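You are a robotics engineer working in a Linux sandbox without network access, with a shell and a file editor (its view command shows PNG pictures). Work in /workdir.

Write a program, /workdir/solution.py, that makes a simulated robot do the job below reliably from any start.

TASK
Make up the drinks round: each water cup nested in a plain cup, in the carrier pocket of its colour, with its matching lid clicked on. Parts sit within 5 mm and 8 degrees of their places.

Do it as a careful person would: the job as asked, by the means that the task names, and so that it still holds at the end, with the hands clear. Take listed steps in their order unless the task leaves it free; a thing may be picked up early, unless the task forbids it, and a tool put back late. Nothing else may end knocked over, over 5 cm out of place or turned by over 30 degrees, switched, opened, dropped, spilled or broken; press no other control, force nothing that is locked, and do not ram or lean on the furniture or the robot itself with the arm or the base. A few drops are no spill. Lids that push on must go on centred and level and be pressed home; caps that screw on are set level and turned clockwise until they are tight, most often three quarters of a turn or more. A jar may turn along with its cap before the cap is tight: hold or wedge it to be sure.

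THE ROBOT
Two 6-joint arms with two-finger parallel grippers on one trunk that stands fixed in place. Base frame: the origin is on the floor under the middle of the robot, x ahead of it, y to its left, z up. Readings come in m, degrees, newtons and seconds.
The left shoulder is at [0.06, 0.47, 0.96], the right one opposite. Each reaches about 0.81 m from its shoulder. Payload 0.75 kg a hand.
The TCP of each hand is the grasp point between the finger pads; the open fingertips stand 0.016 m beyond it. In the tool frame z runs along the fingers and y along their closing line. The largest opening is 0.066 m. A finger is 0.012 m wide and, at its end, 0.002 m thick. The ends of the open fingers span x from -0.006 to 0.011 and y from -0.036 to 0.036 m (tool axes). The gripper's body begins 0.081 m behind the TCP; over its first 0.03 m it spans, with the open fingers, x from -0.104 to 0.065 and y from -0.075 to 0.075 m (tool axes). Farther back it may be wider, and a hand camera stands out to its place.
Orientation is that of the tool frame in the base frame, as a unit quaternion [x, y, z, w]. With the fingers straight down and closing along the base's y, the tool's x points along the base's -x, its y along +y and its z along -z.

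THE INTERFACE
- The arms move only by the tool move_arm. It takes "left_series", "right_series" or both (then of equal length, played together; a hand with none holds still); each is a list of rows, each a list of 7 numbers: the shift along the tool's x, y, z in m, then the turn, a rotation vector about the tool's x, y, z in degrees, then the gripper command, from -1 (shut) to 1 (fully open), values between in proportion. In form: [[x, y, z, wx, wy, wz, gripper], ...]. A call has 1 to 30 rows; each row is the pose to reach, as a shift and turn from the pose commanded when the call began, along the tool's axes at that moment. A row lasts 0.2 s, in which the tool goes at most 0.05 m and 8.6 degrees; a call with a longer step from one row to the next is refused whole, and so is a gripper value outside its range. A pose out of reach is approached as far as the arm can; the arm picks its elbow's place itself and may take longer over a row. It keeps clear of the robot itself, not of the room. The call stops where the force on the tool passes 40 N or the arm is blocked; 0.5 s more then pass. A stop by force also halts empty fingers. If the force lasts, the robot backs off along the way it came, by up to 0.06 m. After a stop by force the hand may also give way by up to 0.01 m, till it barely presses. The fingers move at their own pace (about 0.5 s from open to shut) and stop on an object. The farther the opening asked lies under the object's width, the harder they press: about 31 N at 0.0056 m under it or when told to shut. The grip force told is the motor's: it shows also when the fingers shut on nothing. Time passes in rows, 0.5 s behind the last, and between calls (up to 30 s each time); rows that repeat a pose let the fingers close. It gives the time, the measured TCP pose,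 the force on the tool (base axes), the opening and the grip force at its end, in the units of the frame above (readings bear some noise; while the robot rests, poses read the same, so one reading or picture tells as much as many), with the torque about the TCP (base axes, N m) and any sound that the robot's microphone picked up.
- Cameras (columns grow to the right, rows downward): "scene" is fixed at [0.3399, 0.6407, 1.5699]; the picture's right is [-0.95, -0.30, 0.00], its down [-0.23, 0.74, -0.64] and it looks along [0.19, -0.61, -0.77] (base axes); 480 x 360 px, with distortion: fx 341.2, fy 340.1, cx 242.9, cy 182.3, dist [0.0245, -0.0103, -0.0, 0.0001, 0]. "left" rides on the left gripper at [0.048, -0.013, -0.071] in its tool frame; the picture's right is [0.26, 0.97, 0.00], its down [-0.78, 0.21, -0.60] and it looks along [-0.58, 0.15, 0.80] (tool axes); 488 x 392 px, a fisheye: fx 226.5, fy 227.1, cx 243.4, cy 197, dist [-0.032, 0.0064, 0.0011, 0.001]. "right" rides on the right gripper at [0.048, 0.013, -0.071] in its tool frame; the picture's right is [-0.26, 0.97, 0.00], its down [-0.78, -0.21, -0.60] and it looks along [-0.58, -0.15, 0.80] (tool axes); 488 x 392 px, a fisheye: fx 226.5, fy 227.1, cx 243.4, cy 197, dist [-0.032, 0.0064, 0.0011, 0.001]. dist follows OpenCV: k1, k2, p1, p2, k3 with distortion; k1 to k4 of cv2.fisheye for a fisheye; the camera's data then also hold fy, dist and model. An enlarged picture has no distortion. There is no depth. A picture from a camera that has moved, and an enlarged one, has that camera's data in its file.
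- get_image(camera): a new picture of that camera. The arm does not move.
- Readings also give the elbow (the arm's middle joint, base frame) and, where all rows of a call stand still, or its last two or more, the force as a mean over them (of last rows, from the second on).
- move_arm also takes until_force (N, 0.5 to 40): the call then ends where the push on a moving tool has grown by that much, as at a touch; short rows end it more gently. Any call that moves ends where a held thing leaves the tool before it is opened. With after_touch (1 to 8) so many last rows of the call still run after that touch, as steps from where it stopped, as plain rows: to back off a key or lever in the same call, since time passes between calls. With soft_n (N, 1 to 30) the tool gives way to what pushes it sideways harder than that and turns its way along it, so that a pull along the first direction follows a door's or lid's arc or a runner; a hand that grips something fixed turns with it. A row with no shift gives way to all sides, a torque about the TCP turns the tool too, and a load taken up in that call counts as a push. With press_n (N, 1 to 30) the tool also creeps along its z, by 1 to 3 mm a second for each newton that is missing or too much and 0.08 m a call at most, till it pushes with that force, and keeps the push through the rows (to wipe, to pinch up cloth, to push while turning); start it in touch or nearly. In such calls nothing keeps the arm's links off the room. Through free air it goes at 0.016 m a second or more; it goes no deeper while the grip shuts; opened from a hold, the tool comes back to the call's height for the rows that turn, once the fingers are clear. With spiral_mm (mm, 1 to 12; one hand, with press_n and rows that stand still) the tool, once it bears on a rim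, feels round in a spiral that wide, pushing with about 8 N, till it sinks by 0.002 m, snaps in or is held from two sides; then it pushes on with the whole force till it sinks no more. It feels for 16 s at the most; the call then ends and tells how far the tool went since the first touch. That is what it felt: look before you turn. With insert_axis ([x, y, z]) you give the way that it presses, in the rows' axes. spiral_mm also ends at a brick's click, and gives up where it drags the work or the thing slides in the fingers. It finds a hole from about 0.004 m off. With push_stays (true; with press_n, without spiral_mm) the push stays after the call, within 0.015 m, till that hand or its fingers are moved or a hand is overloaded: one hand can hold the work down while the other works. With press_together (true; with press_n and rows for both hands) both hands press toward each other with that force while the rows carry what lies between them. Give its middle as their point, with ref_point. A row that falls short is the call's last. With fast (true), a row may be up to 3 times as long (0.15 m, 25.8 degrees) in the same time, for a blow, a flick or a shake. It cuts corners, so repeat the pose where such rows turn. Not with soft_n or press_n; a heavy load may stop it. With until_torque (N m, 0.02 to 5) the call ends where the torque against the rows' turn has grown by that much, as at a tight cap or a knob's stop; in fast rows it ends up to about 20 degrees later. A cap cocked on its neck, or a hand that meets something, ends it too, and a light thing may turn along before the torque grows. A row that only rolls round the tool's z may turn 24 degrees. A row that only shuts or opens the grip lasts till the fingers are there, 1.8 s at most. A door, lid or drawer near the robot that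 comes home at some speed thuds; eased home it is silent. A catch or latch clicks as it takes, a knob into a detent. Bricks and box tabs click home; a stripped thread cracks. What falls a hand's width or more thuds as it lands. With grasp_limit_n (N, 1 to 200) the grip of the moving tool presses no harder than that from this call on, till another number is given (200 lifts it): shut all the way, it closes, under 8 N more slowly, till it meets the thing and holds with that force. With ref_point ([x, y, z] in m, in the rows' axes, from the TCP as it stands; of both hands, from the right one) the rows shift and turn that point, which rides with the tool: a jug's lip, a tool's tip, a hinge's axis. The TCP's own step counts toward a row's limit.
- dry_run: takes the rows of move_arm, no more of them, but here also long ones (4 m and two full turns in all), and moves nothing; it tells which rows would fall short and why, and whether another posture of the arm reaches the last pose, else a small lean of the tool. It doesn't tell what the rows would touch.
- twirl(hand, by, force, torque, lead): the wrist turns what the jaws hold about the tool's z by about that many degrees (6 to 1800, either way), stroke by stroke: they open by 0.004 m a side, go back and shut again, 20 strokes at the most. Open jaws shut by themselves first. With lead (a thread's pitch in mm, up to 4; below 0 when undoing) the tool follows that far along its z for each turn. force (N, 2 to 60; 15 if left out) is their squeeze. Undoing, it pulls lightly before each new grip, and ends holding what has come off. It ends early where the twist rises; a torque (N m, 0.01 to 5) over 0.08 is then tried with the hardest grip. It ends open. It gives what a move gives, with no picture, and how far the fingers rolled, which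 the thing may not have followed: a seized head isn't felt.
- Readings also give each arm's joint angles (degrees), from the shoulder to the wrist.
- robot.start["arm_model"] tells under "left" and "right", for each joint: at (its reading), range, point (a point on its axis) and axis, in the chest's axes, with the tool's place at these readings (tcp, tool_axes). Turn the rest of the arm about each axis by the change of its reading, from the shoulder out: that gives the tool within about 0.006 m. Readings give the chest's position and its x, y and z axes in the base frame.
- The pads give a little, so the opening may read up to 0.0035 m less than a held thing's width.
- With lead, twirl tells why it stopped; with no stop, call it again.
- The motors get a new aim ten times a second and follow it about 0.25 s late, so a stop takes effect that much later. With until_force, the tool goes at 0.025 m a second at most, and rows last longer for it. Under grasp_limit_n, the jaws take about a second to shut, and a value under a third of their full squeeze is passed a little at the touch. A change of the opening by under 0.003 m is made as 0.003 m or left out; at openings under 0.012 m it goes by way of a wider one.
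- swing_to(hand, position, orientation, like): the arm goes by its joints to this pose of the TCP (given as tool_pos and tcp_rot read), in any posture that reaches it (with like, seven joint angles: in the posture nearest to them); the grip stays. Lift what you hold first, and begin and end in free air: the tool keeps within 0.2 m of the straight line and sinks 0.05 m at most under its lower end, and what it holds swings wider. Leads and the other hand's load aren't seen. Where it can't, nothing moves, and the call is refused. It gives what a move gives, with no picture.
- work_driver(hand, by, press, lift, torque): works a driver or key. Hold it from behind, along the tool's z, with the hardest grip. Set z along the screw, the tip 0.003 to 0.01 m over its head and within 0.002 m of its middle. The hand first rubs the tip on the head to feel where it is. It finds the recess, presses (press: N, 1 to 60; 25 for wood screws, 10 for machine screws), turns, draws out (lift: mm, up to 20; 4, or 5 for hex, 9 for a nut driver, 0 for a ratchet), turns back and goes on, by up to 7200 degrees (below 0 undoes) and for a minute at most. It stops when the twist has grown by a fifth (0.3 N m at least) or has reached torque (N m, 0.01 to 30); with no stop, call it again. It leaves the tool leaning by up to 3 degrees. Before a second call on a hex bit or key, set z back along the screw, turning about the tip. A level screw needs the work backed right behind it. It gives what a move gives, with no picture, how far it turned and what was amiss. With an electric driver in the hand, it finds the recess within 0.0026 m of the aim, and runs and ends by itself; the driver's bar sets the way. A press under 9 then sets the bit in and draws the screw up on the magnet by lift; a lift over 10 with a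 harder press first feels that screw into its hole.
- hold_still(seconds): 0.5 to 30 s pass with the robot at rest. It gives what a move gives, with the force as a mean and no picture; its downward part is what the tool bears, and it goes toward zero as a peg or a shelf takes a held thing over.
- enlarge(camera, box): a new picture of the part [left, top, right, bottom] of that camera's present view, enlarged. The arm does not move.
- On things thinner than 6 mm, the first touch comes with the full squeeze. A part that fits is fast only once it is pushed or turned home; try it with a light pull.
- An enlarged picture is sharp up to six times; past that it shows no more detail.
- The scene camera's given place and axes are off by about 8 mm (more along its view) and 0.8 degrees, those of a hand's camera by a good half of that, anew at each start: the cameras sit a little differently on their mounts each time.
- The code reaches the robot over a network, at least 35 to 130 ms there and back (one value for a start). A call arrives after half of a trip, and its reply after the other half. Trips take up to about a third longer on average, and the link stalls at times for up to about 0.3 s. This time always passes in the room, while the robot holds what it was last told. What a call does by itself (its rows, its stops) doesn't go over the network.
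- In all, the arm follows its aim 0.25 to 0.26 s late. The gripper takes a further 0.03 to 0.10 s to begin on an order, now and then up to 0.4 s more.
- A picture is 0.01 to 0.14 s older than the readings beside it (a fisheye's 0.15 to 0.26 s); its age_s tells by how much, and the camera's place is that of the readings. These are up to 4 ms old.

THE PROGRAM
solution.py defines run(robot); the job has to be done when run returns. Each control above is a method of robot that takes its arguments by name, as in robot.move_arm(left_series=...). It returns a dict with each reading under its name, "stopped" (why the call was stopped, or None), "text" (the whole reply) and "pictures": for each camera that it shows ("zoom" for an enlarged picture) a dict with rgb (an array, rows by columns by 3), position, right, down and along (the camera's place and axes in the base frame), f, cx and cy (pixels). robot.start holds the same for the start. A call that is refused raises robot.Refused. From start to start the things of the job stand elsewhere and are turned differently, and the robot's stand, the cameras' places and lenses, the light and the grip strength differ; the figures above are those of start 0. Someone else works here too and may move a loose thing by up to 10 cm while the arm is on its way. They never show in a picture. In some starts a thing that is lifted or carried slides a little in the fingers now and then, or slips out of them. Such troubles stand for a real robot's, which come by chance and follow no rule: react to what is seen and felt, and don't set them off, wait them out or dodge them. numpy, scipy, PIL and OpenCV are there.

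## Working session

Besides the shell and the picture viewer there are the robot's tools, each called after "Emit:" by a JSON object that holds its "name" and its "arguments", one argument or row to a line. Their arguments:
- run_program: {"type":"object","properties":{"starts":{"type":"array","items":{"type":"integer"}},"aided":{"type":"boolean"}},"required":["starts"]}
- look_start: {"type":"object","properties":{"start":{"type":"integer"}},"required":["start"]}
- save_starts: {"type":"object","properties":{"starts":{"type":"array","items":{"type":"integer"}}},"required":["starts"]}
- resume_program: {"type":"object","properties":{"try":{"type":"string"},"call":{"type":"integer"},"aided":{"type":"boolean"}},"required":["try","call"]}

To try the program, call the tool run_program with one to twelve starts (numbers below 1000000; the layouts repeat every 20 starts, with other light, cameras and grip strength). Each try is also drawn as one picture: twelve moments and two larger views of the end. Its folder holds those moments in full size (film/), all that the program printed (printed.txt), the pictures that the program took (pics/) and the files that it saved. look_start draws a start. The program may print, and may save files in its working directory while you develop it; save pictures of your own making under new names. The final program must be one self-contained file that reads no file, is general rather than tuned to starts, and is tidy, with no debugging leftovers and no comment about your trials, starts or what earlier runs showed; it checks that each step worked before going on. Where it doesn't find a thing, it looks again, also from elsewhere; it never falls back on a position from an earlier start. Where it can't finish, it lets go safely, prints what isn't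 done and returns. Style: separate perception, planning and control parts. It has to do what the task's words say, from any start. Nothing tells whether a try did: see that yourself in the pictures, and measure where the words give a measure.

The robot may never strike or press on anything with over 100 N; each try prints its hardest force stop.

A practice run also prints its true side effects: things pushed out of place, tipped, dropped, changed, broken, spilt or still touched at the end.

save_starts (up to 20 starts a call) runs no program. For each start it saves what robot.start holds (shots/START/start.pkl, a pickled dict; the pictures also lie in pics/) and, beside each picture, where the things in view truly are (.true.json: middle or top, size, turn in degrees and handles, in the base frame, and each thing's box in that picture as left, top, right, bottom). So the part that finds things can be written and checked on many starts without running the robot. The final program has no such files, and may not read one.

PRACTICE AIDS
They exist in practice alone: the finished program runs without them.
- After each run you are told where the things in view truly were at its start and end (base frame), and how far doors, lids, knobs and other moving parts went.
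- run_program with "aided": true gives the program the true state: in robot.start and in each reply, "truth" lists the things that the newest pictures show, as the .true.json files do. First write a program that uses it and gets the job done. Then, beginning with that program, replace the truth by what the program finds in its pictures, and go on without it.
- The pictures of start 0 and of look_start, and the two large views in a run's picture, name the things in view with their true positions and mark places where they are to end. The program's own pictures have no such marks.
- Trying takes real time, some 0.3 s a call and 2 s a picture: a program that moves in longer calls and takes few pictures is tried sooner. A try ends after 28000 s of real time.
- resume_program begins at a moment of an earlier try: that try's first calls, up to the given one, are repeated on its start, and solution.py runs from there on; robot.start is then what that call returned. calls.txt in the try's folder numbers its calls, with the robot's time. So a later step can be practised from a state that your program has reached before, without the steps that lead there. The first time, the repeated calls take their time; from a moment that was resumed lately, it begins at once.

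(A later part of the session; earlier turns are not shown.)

View /workdir/pics/m.png

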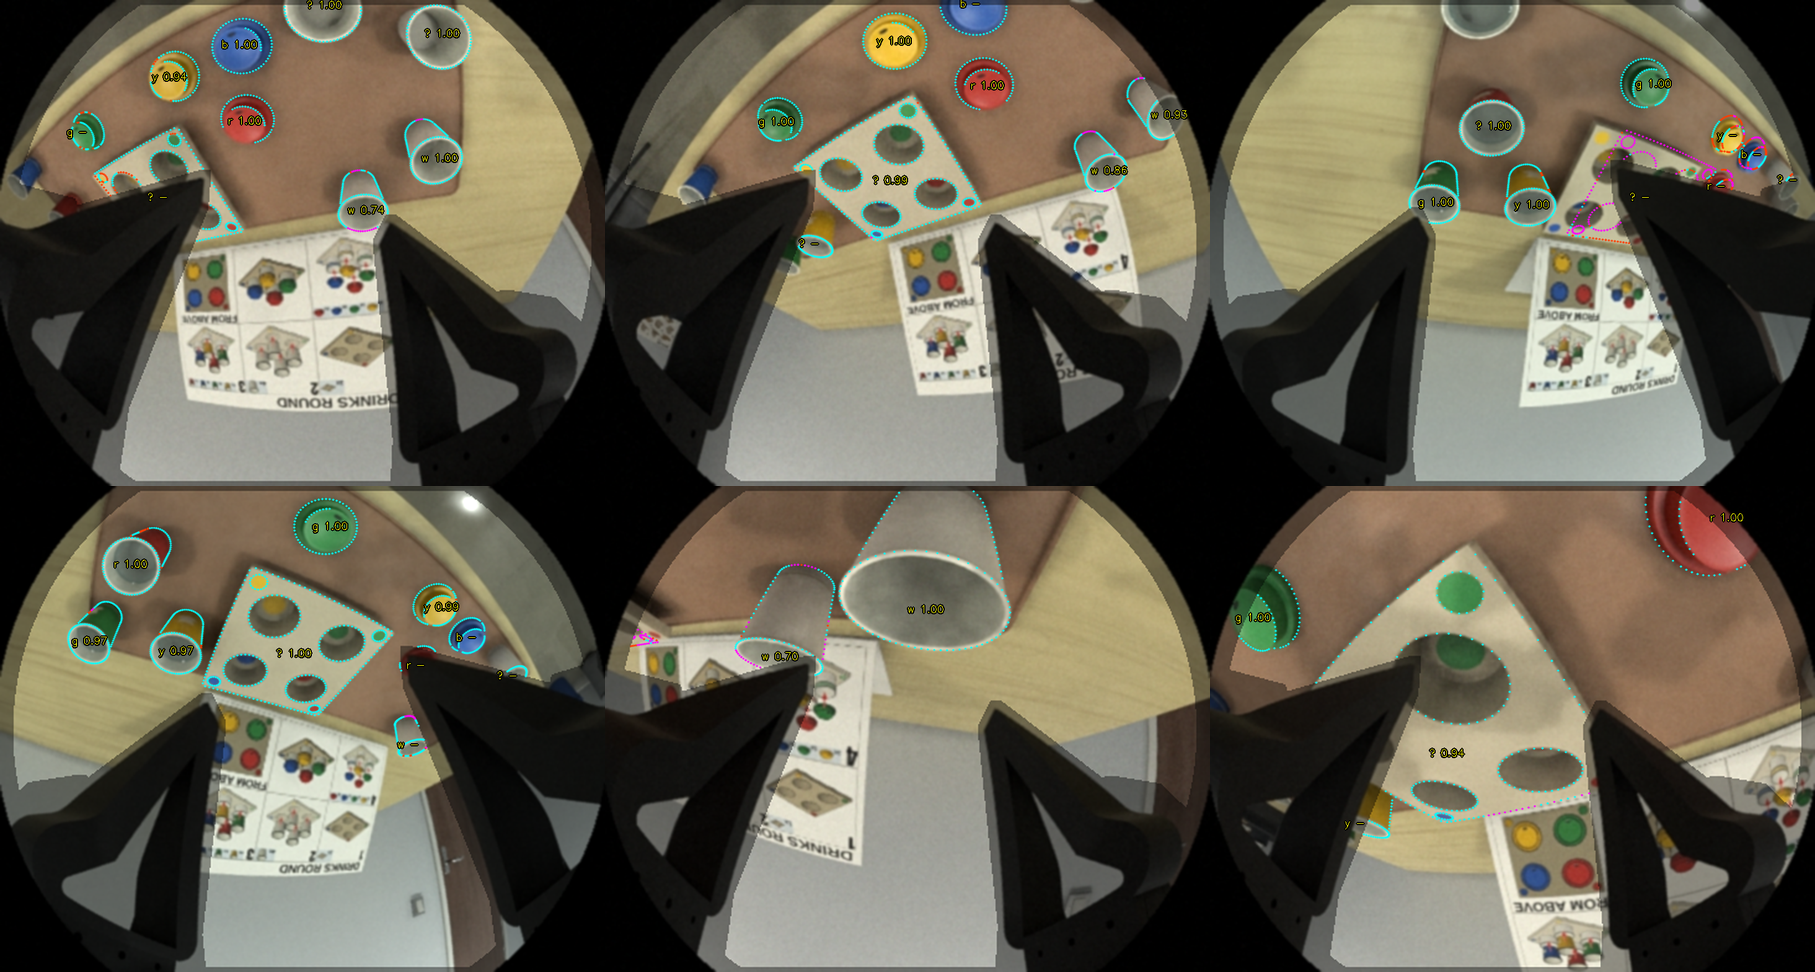

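```bash
cd /workdir; ls -la . src dev runs; cat src/00_geometry.py
```

```text
.:
total 40
drwxr-xr-x  8 agent agent 4096 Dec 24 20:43 .
drwxr-xr-x 22 root  root  4096 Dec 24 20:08 ..
drwxr-xr-x  2 agent agent 4096 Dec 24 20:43 dev
drwxr-xr-x  2 agent agent 4096 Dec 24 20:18 pics
drwxr-xr-x  8 agent agent 4096 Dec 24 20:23 runs
drwxr-xr-x 22 agent agent 4096 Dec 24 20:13 shots
-rw-r--r--  1 agent agent 6108 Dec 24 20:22 solution.py
drwxr-xr-x  2 agent agent 4096 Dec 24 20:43 src
drwxr-xr-x  3 agent agent 4096 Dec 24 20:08 start0

dev:
total 810592
drwxr-xr-x 2 agent agent      4096 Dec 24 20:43 .
drwxr-xr-x 8 agent agent      4096 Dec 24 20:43 ..
-rw-r--r-- 1 agent agent       940 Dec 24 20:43 draw.py
-rw-r--r-- 1 agent agent 361637798 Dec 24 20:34 fing.pkl
-rw-r--r-- 1 agent agent 299643000 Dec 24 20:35 fing2.pkl
-rw-r--r-- 1 agent agent      1609 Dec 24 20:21 kin0.py
-rw-r--r-- 1 agent agent       329 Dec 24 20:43 lib.py
-rw-r--r-- 1 agent agent       835 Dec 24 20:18 mont.py
-rw-r--r-- 1 agent agent      2378 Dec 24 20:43 p1.py
-rw-r--r-- 1 agent agent 103641887 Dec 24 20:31 res0.pkl
-rw-r--r-- 1 agent agent  65024456 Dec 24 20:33 res1.pkl
-rw-r--r-- 1 agent agent      1313 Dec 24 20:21 t1.py
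-rw-r--r-- 1 agent agent       793 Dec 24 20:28 t2.py
-rw-r--r-- 1 agent agent      2268 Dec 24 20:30 t3.py
-rw-r--r-- 1 agent agent      2893 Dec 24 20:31 t4.py
-rw-r--r-- 1 agent agent      1828 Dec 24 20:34 t5.py
-rw-r--r-- 1 agent agent      1788 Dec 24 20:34 t6.py
-rw-r--r-- 1 agent agent      3120 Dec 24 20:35 t7.py
-rw-r--r-- 1 agent agent       732 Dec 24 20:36 t8.py
-rw-r--r-- 1 agent agent      9190 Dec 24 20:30 trk0.py
-rw-r--r-- 1 agent agent      2263 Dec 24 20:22 xbase.py

runs:
total 32
drwxr-xr-x 8 agent agent 4096 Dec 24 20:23 .
drwxr-xr-x 8 agent agent 4096 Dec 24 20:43 ..
drwxr-xr-x 3 agent agent 4096 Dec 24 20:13 002_start1
drwxr-xr-x 4 agent agent 4096 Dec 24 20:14 003_start5
drwxr-xr-x 4 agent agent 4096 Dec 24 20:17 004_start5
drwxr-xr-x 4 agent agent 4096 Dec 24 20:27 005_start0
drwxr-xr-x 4 agent agent 4096 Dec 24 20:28 005_start10
drwxr-xr-x 4 agent agent 4096 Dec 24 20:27 005_start5

src:
total 52
drwxr-xr-x 2 agent agent  4096 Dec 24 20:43 .
drwxr-xr-x 8 agent agent  4096 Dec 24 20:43 ..
-rw-r--r-- 1 agent agent  6586 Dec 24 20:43 00_geometry.py
-rw-r--r-- 1 agent agent 22887 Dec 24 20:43 10_perception.py
-rw-r--r-- 1 agent agent 12214 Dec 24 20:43 20_scene.py
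"""Make up the drinks round: plain cups into the carrier, water cups into them, lids on top.

The arms' readings are too coarse for this, so every grasp and placement is steered by the hand
cameras.  Lengths are in metres and angles in radians, in the robot's base frame.
"""
import math
from dataclasses import dataclass

import cv2
import numpy as np
from scipy.spatial import ConvexHull
from scipy.spatial.transform import Rotation

# ======================================================================================
# Geometry: poses, the parts' and the hand's dimensions, the arm's kinematics
# ======================================================================================

DEG = math.pi / 180
UP = np.array([0.0, 0.0, 1.0])
HANDS = ("left", "right")
COLOURS = ("red", "green", "blue", "yellow")

TRAY_Z = 0.755
CUP_HEIGHT, CUP_FOOT, CUP_MOUTH = 0.062, 0.0223, 0.030  # radii of the wall, low and high
RIM_RADIUS, RIM_BEAD = 0.0296, 0.0009
LID_HEIGHT, LID_RADIUS, BOSS_RADIUS, SIP_RADIUS = 0.017, 0.0326, 0.0243, 0.0175
SKIRT_HEIGHT, FLANGE_HEIGHT, FLANGE_RADIUS = 0.0031, 0.006, 0.0307
CARRIER_HEIGHT, CARRIER_HALF = 0.032, 0.094
POCKET_OFFSET, POCKET_RADIUS, DOT_OFFSET, DOT_RADIUS = 0.046, 0.029, 0.080, 0.009
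CORNERS = np.array([[1.0, 1, 0], [-1, 1, 0], [-1, -1, 0], [1, -1, 0]])
# Height of each layer's foot over what it sits in: plain cup, water cup, lid.
SEAT_HEIGHTS = (0.003, 0.008, 0.058)

OPENING = 0.066
# Corners of a finger in the tool frame, with y counted outward from its tip.
TIP_FRONT, TIP_BACK = np.array([0.0111, 0.0, 0.0150]), np.array([0.0001, -0.0002, 0.0147])
FINGER_HEEL, FINGER_KNEE = np.array([-0.0229, 0.0061, -0.05]), np.array([0.0195, 0.0184, -0.03])
FINGER_ROOT = np.array([[0.022, 0.018, -0.03], [0.028, 0.03, -0.037], [0.028, 0.044, -0.05],
                        [0.02, 0.044, -0.075], [-0.03, 0.006, -0.075], [-0.03, 0.04, -0.075]])


def unit(v):
    return v / np.maximum(np.linalg.norm(v, axis=-1, keepdims=True), 1e-12)


def wrap(angle):
    return (angle + math.pi) % (2 * math.pi) - math.pi


def bearing(v):
    return math.atan2(v[1], v[0])


def turn(vector):
    """The rotation matrix of a rotation vector."""
    return cv2.Rodrigues(np.array(vector, float))[0]


def ring(count):
    angles = np.arange(count) * 2 * math.pi / count
    return np.stack([np.cos(angles), np.sin(angles), 0 * angles], 1)


def tool_axes(azimuth, tilt):
    """Fingers leaning from straight down toward `azimuth`, and closing along a level line."""
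    return turn(UP * azimuth) @ turn([0, -tilt, 0]) @ np.diag([-1.0, 1.0, -1.0])


def on_finger(points, side, opening):
    return (points + [0, opening / 2, 0]) * [1, side, 1]


class Pose:
    """A place `p` and axes `R`.  Twists are a shift, then a turn about `p`, in the outer axes."""

    def __init__(self, p, R=None):
        self.p = np.array(p, float)
        self.R = np.eye(3) if R is None else R

    def __matmul__(self, other):
        if isinstance(other, Pose):
            return Pose(self @ other.p, self.R @ other.R)
        return np.asarray(other) @ self.R.T + self.p

    def inverse(self):
        return Pose(-self.p @ self.R, self.R.T)

    def shifted(self, shift):
        return Pose(self.p + shift, self.R)

    def moved(self, twist):
        return Pose(self.p + twist[:3], turn(twist[3:]) @ self.R)

    def twist_to(self, other):
        return np.r_[other.p - self.p, Rotation.from_matrix(other.R @ self.R.T).as_rotvec()]

    @property
    def lean(self):
        """The angle of the z axis from upright."""
        return math.acos(min(1.0, self.R[2, 2]))


class Chain:
    """Kinematics of one arm: waist, shoulder, elbow, forearm roll, wrist bend, tool roll."""

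    def __init__(self, start, hand):
        model = start["arm_model"][hand]
        chest = Pose(start["chest position"], np.array(start["chest axes"]).T)
        self.used = [j for j, (low, high) in enumerate(model["range"]) if high > low]
        self.rest = np.radians(model["at"])[self.used]
        self.limits = np.radians(model["range"])[self.used]
        self.points = chest @ np.array(model["point"])[self.used]
        self.axes = unit(np.array(model["axis"])[self.used] @ chest.R.T)
        axes = Rotation.from_matrix(chest.R @ np.array(model["tool_axes"]).T).as_matrix()
        self.tool = Pose(chest @ model["tcp"], axes)
        self.shoulder, elbow, wrist = self.points[[1, 2, 4]]
        self.upper_arm = np.linalg.norm(elbow - self.shoulder)
        self.forearm = np.linalg.norm(wrist - elbow)
        self.hand_length = np.linalg.norm(self.tool.p - wrist)

    def forward(self, q):
        """The tool's pose, its Jacobian and the places of the joints."""
        link, axes, points = Pose([0, 0, 0]), [], []
        for axis, point, angle in zip(self.axes, self.points, q - self.rest):
            axes.append(link.R @ axis)
            points.append(link @ point)
            R = turn(axis * angle)
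            link = link @ Pose(point - R @ point, R)
        tool, axes, points = link @ self.tool, np.array(axes), np.array(points)
        return tool, np.vstack([np.cross(axes, tool.p - points).T, axes.T]), points

    def joints_at(self, pose, near):
        """The joint angles for `pose` that lie closest to `near`."""
        weight = np.r_[[1 / 0.0001] * 3, [1 / (0.06 * DEG)] * 3]
        q, pull = near.copy(), np.eye(6) / (0.5 * DEG)
        for _ in range(4):
            tool, jacobian, _ = self.forward(q)
            rows = np.vstack([jacobian * weight[:, None], pull])
            q += np.linalg.lstsq(rows, np.r_[tool.twist_to(pose) * weight, pull @ (near - q)],
                                 rcond=None)[0]
        return q


class Thing:
    """A cup, a lid or the carrier.  Its frame stands at the middle of its foot; a lid's x axis
    points at its sip hole.  A plain cup is "white"; the carrier has a colour for each pocket."""

    def __init__(self, kind, colour, pose):
        self.kind, self.colour, self.pose = kind, colour, pose
        self.slot = None  # where its six numbers lie in the scene's state
        self.match = None  # the share of its outline that the newest picture confirmed

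    def __str__(self):
        if self.kind == "cup":
            return "plain cup" if self.colour == "white" else f"{self.colour} water cup"
        return "carrier" if self.kind == "carrier" else f"{self.colour} lid"

    @property
    def height(self):
        return {"cup": CUP_HEIGHT, "lid": LID_HEIGHT, "carrier": CARRIER_HEIGHT}[self.kind]

    @property
    def top(self):
        return self.pose @ (UP * self.height)
```

```bash
cd /workdir; cat src/10_perception.py
```

```text
# ======================================================================================
# Perception: pictures, outlines of the parts, fitting, finding, and the map of the scene
# ======================================================================================

CHANNELS = ("white", "light", "dark") + COLOURS
HUES = {"red": 0, "yellow": 44, "green": 135, "blue": 218}
CONFIRMED, REFUTED = 0.5, 0.3  # shares of an outline's points that lie on edges


class Picture:
    """One picture of a hand camera, with the camera's pose as it is believed to be."""

    def __init__(self, data):
        self.focal = np.array([data["f"], data["fy"]])
        self.centre = np.array([data["cx"], data["cy"]])
        self.distortion = data["dist"]
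        axes = np.array([data["right"], data["down"], data["along"]]).T
        self.pose = Pose(data["position"], Rotation.from_matrix(axes).as_matrix())
        rgb = cv2.GaussianBlur(np.asarray(data["rgb"], np.float32), (0, 0), 0.7)
        self.rgb = rgb * (150 / max(np.percentile(rgb.mean(2), 85), 20)).astype(np.float32)
        r, g, b = cv2.split(self.rgb)
        # Each channel falls from the inside of its kind of outline to the outside.
        self.channels = [self.rgb.min(2), self.rgb.mean(2), -self.rgb.max(2),
                         r - 1.4 * g, 1.5 * (g - r), b - r, (r + g) / 2 - 1.5 * b]
        rows, columns = np.indices(r.shape)
        self.clear = np.hypot(columns - self.centre[0], rows - self.centre[1]) < 1.03 * data["f"]
        self.clear[:4] = self.clear[-4:] = self.clear[:, :4] = self.clear[:, -4:] = False

    def pixels(self, points):
        local = (points - self.pose.p) @ self.pose.R
        radius = np.hypot(local[..., 0], local[..., 1]) + 1e-12
        angle = np.minimum(np.arctan2(radius, local[..., 2]), 1.6)
        bent = angle * np.polyval([*self.distortion[::-1], 1], angle ** 2)
        return local[..., :2] * (bent / radius)[..., None] * self.focal + self.centre

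    def slopes(self, points, normals):
        """How fast the points' pixels move along `normals` as the points move along x, y, z."""
        here = self.pixels(points)
        return np.stack([((self.pixels(points + step) - here) * normals).sum(1)
                         for step in np.eye(3) * 1e-5], 1) / 1e-5

    @staticmethod
    def sample(image, pixels):
        grid = np.atleast_3d(pixels[None] if pixels.ndim == 2 else pixels).astype(np.float32)
        values = cv2.remap(image, grid, None, cv2.INTER_LINEAR, borderMode=cv2.BORDER_REPLICATE)
        return values[0] if pixels.ndim == 2 else values

    def is_clear(self, pixels):
        index = np.rint(np.clip(pixels, 0, np.array(self.clear.shape[::-1]) - 1)).astype(int)
        return self.clear[index[..., 1], index[..., 0]]

    def mask_fingers(self, tool, opening):
        covered = np.zeros(self.clear.shape, np.uint8)
        blade = np.array([TIP_FRONT, TIP_BACK, FINGER_HEEL, FINGER_KNEE])
        for side in (-1, 1):
            for corners in (blade, np.vstack([blade[2:], FINGER_ROOT])):
                hull = self.pixels(tool @ on_finger(corners, side, opening))
                cv2.fillConvexPoly(covered, cv2.convexHull(np.rint(hull).astype(np.int32)), 1)
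        self.clear &= cv2.dilate(covered, np.ones((9, 9), np.uint8)) == 0

    def colour_at(self, points):
        """The colour that shows at most of the points; None if there is no clear answer."""
        labels = colour_labels(self.sample(self.rgb, self.pixels(points))[None])
        shares = {colour: mask.mean() for colour, mask in labels.items()}
        best = max(COLOURS, key=shares.get)
        if shares[best] > 0.4:
            return best
        return "white" if shares["white"] > 0.85 and shares[best] < 0.05 else None


def colour_labels(rgb):
    """For each colour of the parts, and for the tray, where a float image shows it."""
    hue, saturation, value = cv2.split(cv2.cvtColor(rgb, cv2.COLOR_RGB2HSV))

    def near(middle, spread):
        return (np.abs((hue - middle + 180) % 360 - 180) < spread) & (value > 14)

    return {"red": near(HUES["red"] - 4, 14) & (saturation > 0.5),
            "yellow": near(HUES["yellow"], 14) & (saturation > 0.62),
            "green": near(HUES["green"], 40) & (saturation > 0.3),
            "blue": near(HUES["blue"], 25) & (saturation > 0.42),
            "white": (saturation < 0.33) & (value > 30),
            "tray": near(18, 16) & (saturation > 0.2) & (saturation < 0.62)}


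class Outline:
    """Points on visible edges, each with the edge's direction, its outward side and channel."""

    def __init__(self):
        self.rows = np.zeros((0, 12))

    def add(self, points, along, outward, channel, spacing, keep=True, spread=0.0):
        """`spread`: by how many pixels blur pushes this kind of edge outward."""
        rows = np.empty((len(points), 12))
        rows[:, :3], rows[:, 3:6], rows[:, 6:9] = points, along, outward
        rows[:, 9:] = CHANNELS.index(channel), spacing, spread
        self.rows = np.vstack([self.rows, rows[np.broadcast_to(keep, len(rows))]])

    def add_disc(self, centre, radius, channel, count, side=1):
        radial = ring(count)
        self.add(centre + radius * radial, np.cross(UP, radial), side * radial, channel,
                 2 * math.pi * radius / count)

    def add_ridge(self, eye, radius, height, below, above, channel, keep=True):
        """Where a circle between two faces, with these (outward, upward) normals, is a horizon."""
        radial = ring(56)
        points, along = radius * radial + height * UP, np.cross(UP, radial)
        sight = unit(eye - points)
        first, second = (radial * face[0] + UP * face[1] for face in (below, above))
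        outward = np.cross(along, sight)
        outward *= np.sign((outward * (first + second)).sum(1))[:, None]
        horizon = (first * sight).sum(1) * (second * sight).sum(1) < 0
        keep = keep(points) if callable(keep) else keep
        self.add(points, along, outward, channel, 2 * math.pi * radius / 56, horizon & keep)

    def place(self, pose):
        self.rows[:, :9] = (self.rows[:, :9].reshape(-1, 3) @ pose.R.T).reshape(-1, 9)
        self.rows[:, :3] += pose.p
        return self


def behind_cone(points, eye, low, high):
    """Which points an upright cone, from (radius, height) `low` to `high`, hides from `eye`."""
    sight = eye - points
    rise = np.where(np.abs(sight[:, 2]) < 1e-9, 1e-9, sight[:, 2])
    ends = np.sort([(low[1] - points[:, 2]) / rise, (high[1] - points[:, 2]) / rise], axis=0)
    enter, leave = np.maximum(ends[0], 0), np.minimum(ends[1], 1)
    flare = (high[0] - low[0]) / (high[1] - low[1])
    radius, growth = low[0] + flare * (points[:, 2] - low[1]), flare * sight[:, 2]
    a = (sight[:, :2] ** 2).sum(1) - growth ** 2
    b = (points[:, :2] * sight[:, :2]).sum(1) - radius * growth
    c = (points[:, :2] ** 2).sum(1) - radius ** 2
    t = np.array([enter, leave, np.clip(-b / np.maximum(a, 1e-12), enter, leave)])
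    return (enter < leave) & ((a * t * t + 2 * b * t + c).min(0) < 0)


def behind(thing, points, eye):
    """Which points the thing, taken a little larger than it is, hides from `eye`."""
    local = thing.pose.inverse()
    points, eye = local @ points, local @ eye
    if thing.kind == "cup":
        return behind_cone(points, eye, (CUP_FOOT + 0.001, -0.001), (CUP_MOUTH + 0.001, 0.063))
    if thing.kind == "lid":
        return (behind_cone(points, eye, (LID_RADIUS + 0.001, -0.001), (LID_RADIUS, 0.007))
                | behind_cone(points, eye, (BOSS_RADIUS + 0.001, 0), (BOSS_RADIUS + 0.001, 0.018)))
    share = (CARRIER_HEIGHT + 0.001 - points[:, 2]) / (eye[2] - points[:, 2])
    crossing = points + (eye - points) * share[:, None]
    return (share > 0) & (np.abs(crossing[:, :2]).max(1) < CARRIER_HALF + 0.008)


def cup_outline(colour, eye):
    outline, radial = Outline(), ring(64)
    along, bead = np.cross(UP, radial), RIM_RADIUS * radial + (CUP_HEIGHT - RIM_BEAD) * UP
    outward = unit(np.cross(along, eye - bead))
    outward *= np.sign((outward * radial).sum(1))[:, None]
    outline.add(bead + RIM_BEAD * outward, along, outward, "white", 0.003, spread=0.4)
    if colour is None:
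        return outline

    def beside_rim(points):
        return ~behind_cone(points, eye, (0.0315, 0.059), (0.0315, CUP_HEIGHT))

    flare = (CUP_MOUTH - CUP_FOOT) / CUP_HEIGHT
    outline.add_ridge(eye, CUP_FOOT, 0, (0, -1), (1, -flare), colour, beside_rim)
    cosine = (CUP_FOOT + flare * eye[2]) / max(np.hypot(*eye[:2]), 1e-6)
    if abs(cosine) < 0.95:
        for side in (-1, 1):
            out = turn(UP * (bearing(eye) + side * math.acos(cosine)))[:, 0]
            points = CUP_FOOT * out + np.outer(np.linspace(0.002, 0.058, 17), flare * out + UP)
            outline.add(points, flare * out + UP, out, colour, 0.0035, beside_rim(points))
    return outline


def lid_outline(colour, eye):
    def beside_boss(points):
        return ~behind_cone(points, eye, (BOSS_RADIUS + 0.001, 0.007), (BOSS_RADIUS + 0.001, 0.018))

    def beside_flange(points):
        beyond = points + 2 * (points - eye)
        return np.array([not behind_cone(far[None], eye, (0.0335, 0), (0.0315, FLANGE_HEIGHT))[0]
                         for far in beyond])

    outline, shoulder = Outline(), (0.83, 0.55)
    outline.add_ridge(eye, LID_RADIUS, 0, (0, -1), (1, 0), colour, beside_boss)
    outline.add_ridge(eye, LID_RADIUS, SKIRT_HEIGHT, (1, 0), shoulder, colour, beside_boss)
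    outline.add_ridge(eye, FLANGE_RADIUS, FLANGE_HEIGHT, shoulder, (0, 1), colour, beside_boss)
    outline.add_ridge(eye, BOSS_RADIUS, LID_HEIGHT, (1, 0), (0, 1), colour, beside_flange)
    radial = ring(48)
    points = BOSS_RADIUS * radial + LID_HEIGHT * UP
    facing = (unit(eye - points) * radial).sum(1) > 0.15
    outline.add(points, np.cross(UP, radial), radial, "light", 0.003, facing)
    return outline


def carrier_outline(colours):
    outline, top = Outline(), CARRIER_HEIGHT * UP
    for corner, colour, out in zip(CORNERS, colours, ring(4)):
        outline.add_disc(POCKET_OFFSET * corner + top, POCKET_RADIUS, "light", 36, side=-1)
        if colour:
            outline.add_disc(DOT_OFFSET * corner + top, DOT_RADIUS, colour, 18)
        along = np.cross(UP, out)
        points = CARRIER_HALF * (out + np.outer(np.linspace(-0.95, 0.95, 30), along)) + top
        outline.add(points, along, out, "light", 0.006)
    return outline


def finger_outline(opening):
    outline = Outline()
    for side in (-1, 1):
        front, back, heel, knee = on_finger(
            np.array([TIP_FRONT, TIP_BACK, FINGER_HEEL, FINGER_KNEE]), side, opening)
        slant = on_finger(np.array([0.0103, -0.0006, 0.0155]), side, opening)
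        for start, end, inner, shares in ((front, back, heel, np.linspace(0.2, 0.8, 6)),
                                          (back, heel, knee, np.linspace(0.05, 0.95, 24)),
                                          (slant, knee, heel, np.linspace(0.05, 0.9, 18))):
            points = start + np.outer(shares, end - start)
            outline.add(points, unit(end - start), unit(points - inner), "dark", 0.003)
    return outline


def visible_outline(picture, thing, others):
    eye = thing.pose.inverse() @ picture.pose.p
    if thing.kind == "carrier":
        outline = carrier_outline(thing.colour)
    else:
        outline = (cup_outline if thing.kind == "cup" else lid_outline)(thing.colour, eye)
    outline.place(thing.pose)
    outline.rows = outline.rows[picture.is_clear(picture.pixels(outline.rows[:, :3]))]
    for other in others:
        if other is not thing and len(outline.rows):
            outline.rows = outline.rows[~behind(other, outline.rows[:, :3], picture.pose.p)]
    return outline


class Edges:
    """For each point of an outline, the best edge in the picture within `reach` pixels."""

    def __init__(self, picture, outline, reach):
        rows = outline.rows
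        self.points = rows[:, :3]
        pixels = picture.pixels(self.points)
        along = (picture.pixels(self.points + 1e-5 * rows[:, 3:6]) - pixels) / 1e-5
        outward = picture.pixels(self.points + 1e-5 * rows[:, 6:9]) - pixels
        normals = unit(along[:, ::-1] * [1, -1])
        normals *= np.sign((normals * outward).sum(1))[:, None]
        steps = np.arange(-reach - 1, reach + 1.1, 0.5)
        lines = pixels[:, None] + normals[:, None] * steps[:, None]
        profiles = np.zeros(lines.shape[:2])
        for channel in np.unique(rows[:, 9]):
            chosen = rows[:, 9] == channel
            profiles[chosen] = picture.sample(picture.channels[int(channel)], lines[chosen])
        fall = (profiles[:, :-4] - profiles[:, 4:]) / 2
        before, here, after, steps = fall[:, :-2], fall[:, 1:-1], fall[:, 2:], steps[3:-3]
        peaks = (here >= before) & (here > after) & (here > 2.5)
        merit = peaks * np.sqrt(np.abs(here)) * np.exp(-(steps / reach) ** 2)
        best = np.arange(len(rows)), merit.argmax(1)
        a, b, c = before[best], here[best], after[best]
        self.offsets = steps[best[1]] + 0.25 * (a - c) / np.minimum(a - 2 * b + c, -1e-6)
        self.found = merit[best] > 0
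        self.offsets = np.where(self.found, self.offsets - rows[:, 11], 0)
        # Points that crowd together in the picture count for less.
        self.extents = np.minimum(np.linalg.norm(along, axis=1) * rows[:, 10] / 4, 1)
        self.weights = self.found * np.clip(b / 8, 0, 1) * self.extents
        self.slopes = picture.slopes(self.points, normals)

    def jacobian(self, origin):
        """How the points move along their normals under a twist about `origin`."""
        return np.hstack([self.slopes, np.cross(self.points - origin, self.slopes)])

    def match(self, least=12):
        """The share of the outline that lies on edges; None if too little of it is in view."""
        if self.extents.sum() < least:
            return None
        return float(self.extents @ (self.found & (np.abs(self.offsets) < 1.2)) / self.extents.sum())


def robust_step(jacobian, offsets, weights, prior, so_far, reach):
    """One outlier-tolerant Gauss-Newton step, and the information that the estimate then has."""
    step, scale = np.zeros(len(prior)), max(reach / 4, 0.7)
    for _ in range(5):
        trust = weights / (1 + ((offsets - jacobian @ step) / scale) ** 2) / max(scale, 1) ** 2
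        information = prior + jacobian.T @ (jacobian * trust[:, None])
        step = np.linalg.solve(information, jacobian.T @ (trust * offsets) - prior @ so_far)
    return step, information


def fit_thing(picture, thing, spread, others=(), reaches=(8, 8, 5, 5, 3, 3, 3)):
    """Move one thing onto its edges, within the standard deviations `spread` of its twist."""
    prior, so_far = np.diag(np.asarray(spread) ** -2.0), np.zeros(6)
    for reach in reaches:
        edges = Edges(picture, visible_outline(picture, thing, others), reach)
        step, _ = robust_step(edges.jacobian(thing.pose.p), edges.offsets, edges.weights,
                              prior, so_far, reach)
        thing.pose, so_far = thing.pose.moved(step), so_far + step
    thing.match = Edges(picture, visible_outline(picture, thing, others), 3).match()
    return thing.match or 0.0


def fit_mount(picture, mount, opening):
    """The camera's true pose in the tool frame, from the fingers' edges, and how well they fit."""
    prior, so_far = np.diag(np.r_[[0.004] * 3, [0.2 * DEG] * 3] ** -2.0), np.zeros(6)
    picture.pose, outline = mount, finger_outline(opening)
    for reach in (30, 30, 20, 20, 12, 12, 8, 5, 3, 3, 3):
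        edges = Edges(picture, outline, reach)
        step, _ = robust_step(-edges.jacobian(picture.pose.p), edges.offsets, edges.weights,
                              prior, so_far, reach)
        picture.pose, so_far = picture.pose.moved(step), so_far + step
    return picture.pose, Edges(picture, outline, 3).match()


def in_sight(picture, points, others):
    seen = picture.is_clear(picture.pixels(points))
    for other in others:
        seen &= ~behind(other, points, picture.pose.p)
    return seen


def read_colour(picture, thing, others):
    """Fill in the colour of a cup's wall, or of the carrier's dots, where the picture shows it."""
    others = [other for other in others if other is not thing]
    if thing.kind == "carrier":
        for i, corner in enumerate(CORNERS):
            points = thing.pose @ (DOT_OFFSET * corner + CARRIER_HEIGHT * UP + 0.004 * ring(8))
            if thing.colour[i] is None and in_sight(picture, points, others).all():
                colour = picture.colour_at(points)
                thing.colour[i] = colour if colour in COLOURS else None
    elif thing.colour is None:
        eye, radial = thing.pose.inverse() @ picture.pose.p, np.tile(ring(36), (6, 1))
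        share = np.repeat(np.linspace(0.12, 0.85, 6), 36)[:, None]
        points = (CUP_FOOT + share * (CUP_MOUTH - CUP_FOOT)) * radial + share * CUP_HEIGHT * UP
        facing = (unit(eye - points) * (radial - 0.125 * UP)).sum(1) > 0.17
        points = thing.pose @ points[facing]
        points = points[in_sight(picture, points, others)]
        if len(points) >= 20:
            thing.colour = picture.colour_at(points)


def read_sip_hole(picture, lid, others):
    """Turn the lid's frame so that its x axis points at the sip hole, if that shows."""
    radial = ring(120)
    rings = [lid.pose @ ((SIP_RADIUS + d) * radial + LID_HEIGHT * UP) for d in (-0.001, 0, 0.001)]
    seen = in_sight(picture, rings[1], [other for other in others if other is not lid])
    sight = (picture.pose.p - lid.top) @ lid.pose.R
    if seen.mean() < 0.5 or sight[2] < 0.2 * np.linalg.norm(sight):
        return
    paint = np.mean([picture.sample(picture.channels[CHANNELS.index(lid.colour)],
                                    picture.pixels(points)) for points in rings], axis=0)
    bare = seen * (1 - paint / max(np.median(paint[seen]), 1))
    around = radial @ radial[bare.argmax()] > math.cos(24 * DEG)
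    if bare.max() > 0.55 and seen[around].all():
        direction = np.maximum(bare - 0.3, 0)[around] @ radial[around]
        lid.pose = lid.pose @ Pose([0, 0, 0], turn(UP * bearing(direction)))


class TopView:
    """The picture redrawn as seen from above on a level plane, for finding parts by template."""

    CELL, MARGIN = 0.0015, 90

    def __init__(self, picture, height, others):
        eye = picture.pose.p
        axis = np.arange(-0.36, 0.36, self.CELL)
        self.points = np.stack(np.broadcast_arrays(eye[0] + axis[:, None], eye[1] + axis, height), 2)
        self.picture, self.pixels = picture, picture.pixels(self.points)
        distance = np.hypot(axis[:, None], axis)
        self.seen = picture.is_clear(self.pixels) & (distance < 2.2 * (eye[2] - height))
        for other in others:
            self.seen[self.seen] = ~behind(other, self.points[self.seen], eye)

    def layer(self, image):
        """The image on the plane, with a border, and NaN where the plane is not in view."""
        values = np.where(self.seen, self.picture.sample(np.float32(image), self.pixels), np.nan)
        return self.bordered(values)

    def bordered(self, values):
        return np.pad(np.float32(values), self.MARGIN, constant_values=np.nan)

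    def at(self, layer, offset):
        i, j = np.rint(offset[:2] / self.CELL).astype(int) + self.MARGIN
        return layer[i:i + len(self.seen), j:j + len(self.seen)]

    @staticmethod
    def average(terms, least=0.55):
        """The mean of the terms that are in view, or NaN where too few of them are."""
        total, count, number = 0, 0, 0
        for term in terms:
            total, count, number = total + np.nan_to_num(term), count + ~np.isnan(term), number + 1
        return np.where(count >= least * number, total / np.maximum(count, 1), np.nan)

    def peaks(self, score, least, most):
        score = np.nan_to_num(score)
        for _ in range(most):
            index = np.unravel_index(score.argmax(), score.shape)
            if score[index] < least:
                return
            yield index
            score[np.linalg.norm(self.points - self.points[index], axis=2) < 0.03] = 0


def cup_candidates(picture, others):
    view = TopView(picture, TRAY_Z + CUP_HEIGHT - RIM_BEAD, others)
    white = view.layer(picture.channels[0])
    bead = view.layer(cv2.dilate(picture.channels[0], np.ones((2, 2), np.uint8)))
    score = view.average(
        np.clip(view.at(bead, RIM_RADIUS * out) - np.maximum(
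            view.at(white, 0.0345 * out), view.at(white, 0.0245 * out) - 8), 0, 25) / 25
        for out in ring(28))
    for index in view.peaks(score, 0.5, 10):
        yield Thing("cup", None, Pose([*view.points[index][:2], TRAY_Z]))


def lid_candidates(picture, others, colours):
    view, labels = TopView(picture, TRAY_Z + 0.009, others), colour_labels(picture.rgb)
    tray = view.layer(labels["tray"])
    on_tray = view.average((view.at(tray, 0.048 * out) for out in ring(16)), 0.25) > 0.3
    for colour in colours:
        paint = view.layer(labels[colour])
        inside = view.average(view.at(paint, r * out) for r in (0.012, 0.027) for out in ring(12))
        outside = view.average((view.at(paint, 0.038 * out) for out in ring(16)), 0.4)
        for index in view.peaks(cv2.blur(np.nan_to_num((inside - outside) * on_tray), (3, 3)), 0.6, 2):
            yield Thing("lid", colour, Pose([*view.points[index][:2], TRAY_Z]))


def carrier_candidates(picture, others):
    view, labels = TopView(picture, TRAY_Z + CARRIER_HEIGHT, others), colour_labels(picture.rgb)
    light = view.layer(picture.channels[1])
    paint = view.layer(np.any([labels[colour] for colour in COLOURS], axis=0))

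    def step(inside, outside):
        return np.clip(view.at(light, inside) - view.at(light, outside), 0, 15) / 15

    dot = view.average(np.maximum(view.at(paint, 0.004 * out) - view.at(paint, 0.014 * out), 0)
                       for out in ring(8))
    dot = view.bordered(cv2.dilate(np.float32(np.nan_to_num(dot)), np.ones((5, 5), np.uint8)))
    pocket = view.average(step(0.033 * out, 0.025 * out) for out in ring(16))
    pocket = view.bordered(np.nan_to_num(pocket))
    yaws, scores = np.arange(0, 90, 3) * DEG, []
    for yaw in yaws:
        corners, sides = CORNERS @ turn(UP * yaw).T, ring(4) @ turn(UP * yaw).T
        score = sum(view.at(dot, DOT_OFFSET * c) + view.at(pocket, POCKET_OFFSET * c) for c in corners)
        border = view.average((step(0.089 * out + d * np.cross(UP, out), 0.099 * out + d * np.cross(UP, out))
                               for out in sides for d in (-0.06, 0, 0.06)), 0.3)
        scores.append(score + 2 * border)
    scores = np.nan_to_num(scores)
    for index in view.peaks(scores.max(0), 3.0, 3):
        axes = turn(UP * yaws[scores[:, index[0], index[1]].argmax()])
        yield Thing("carrier", [None] * 4, Pose([*view.points[index][:2], TRAY_Z], axes))
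```

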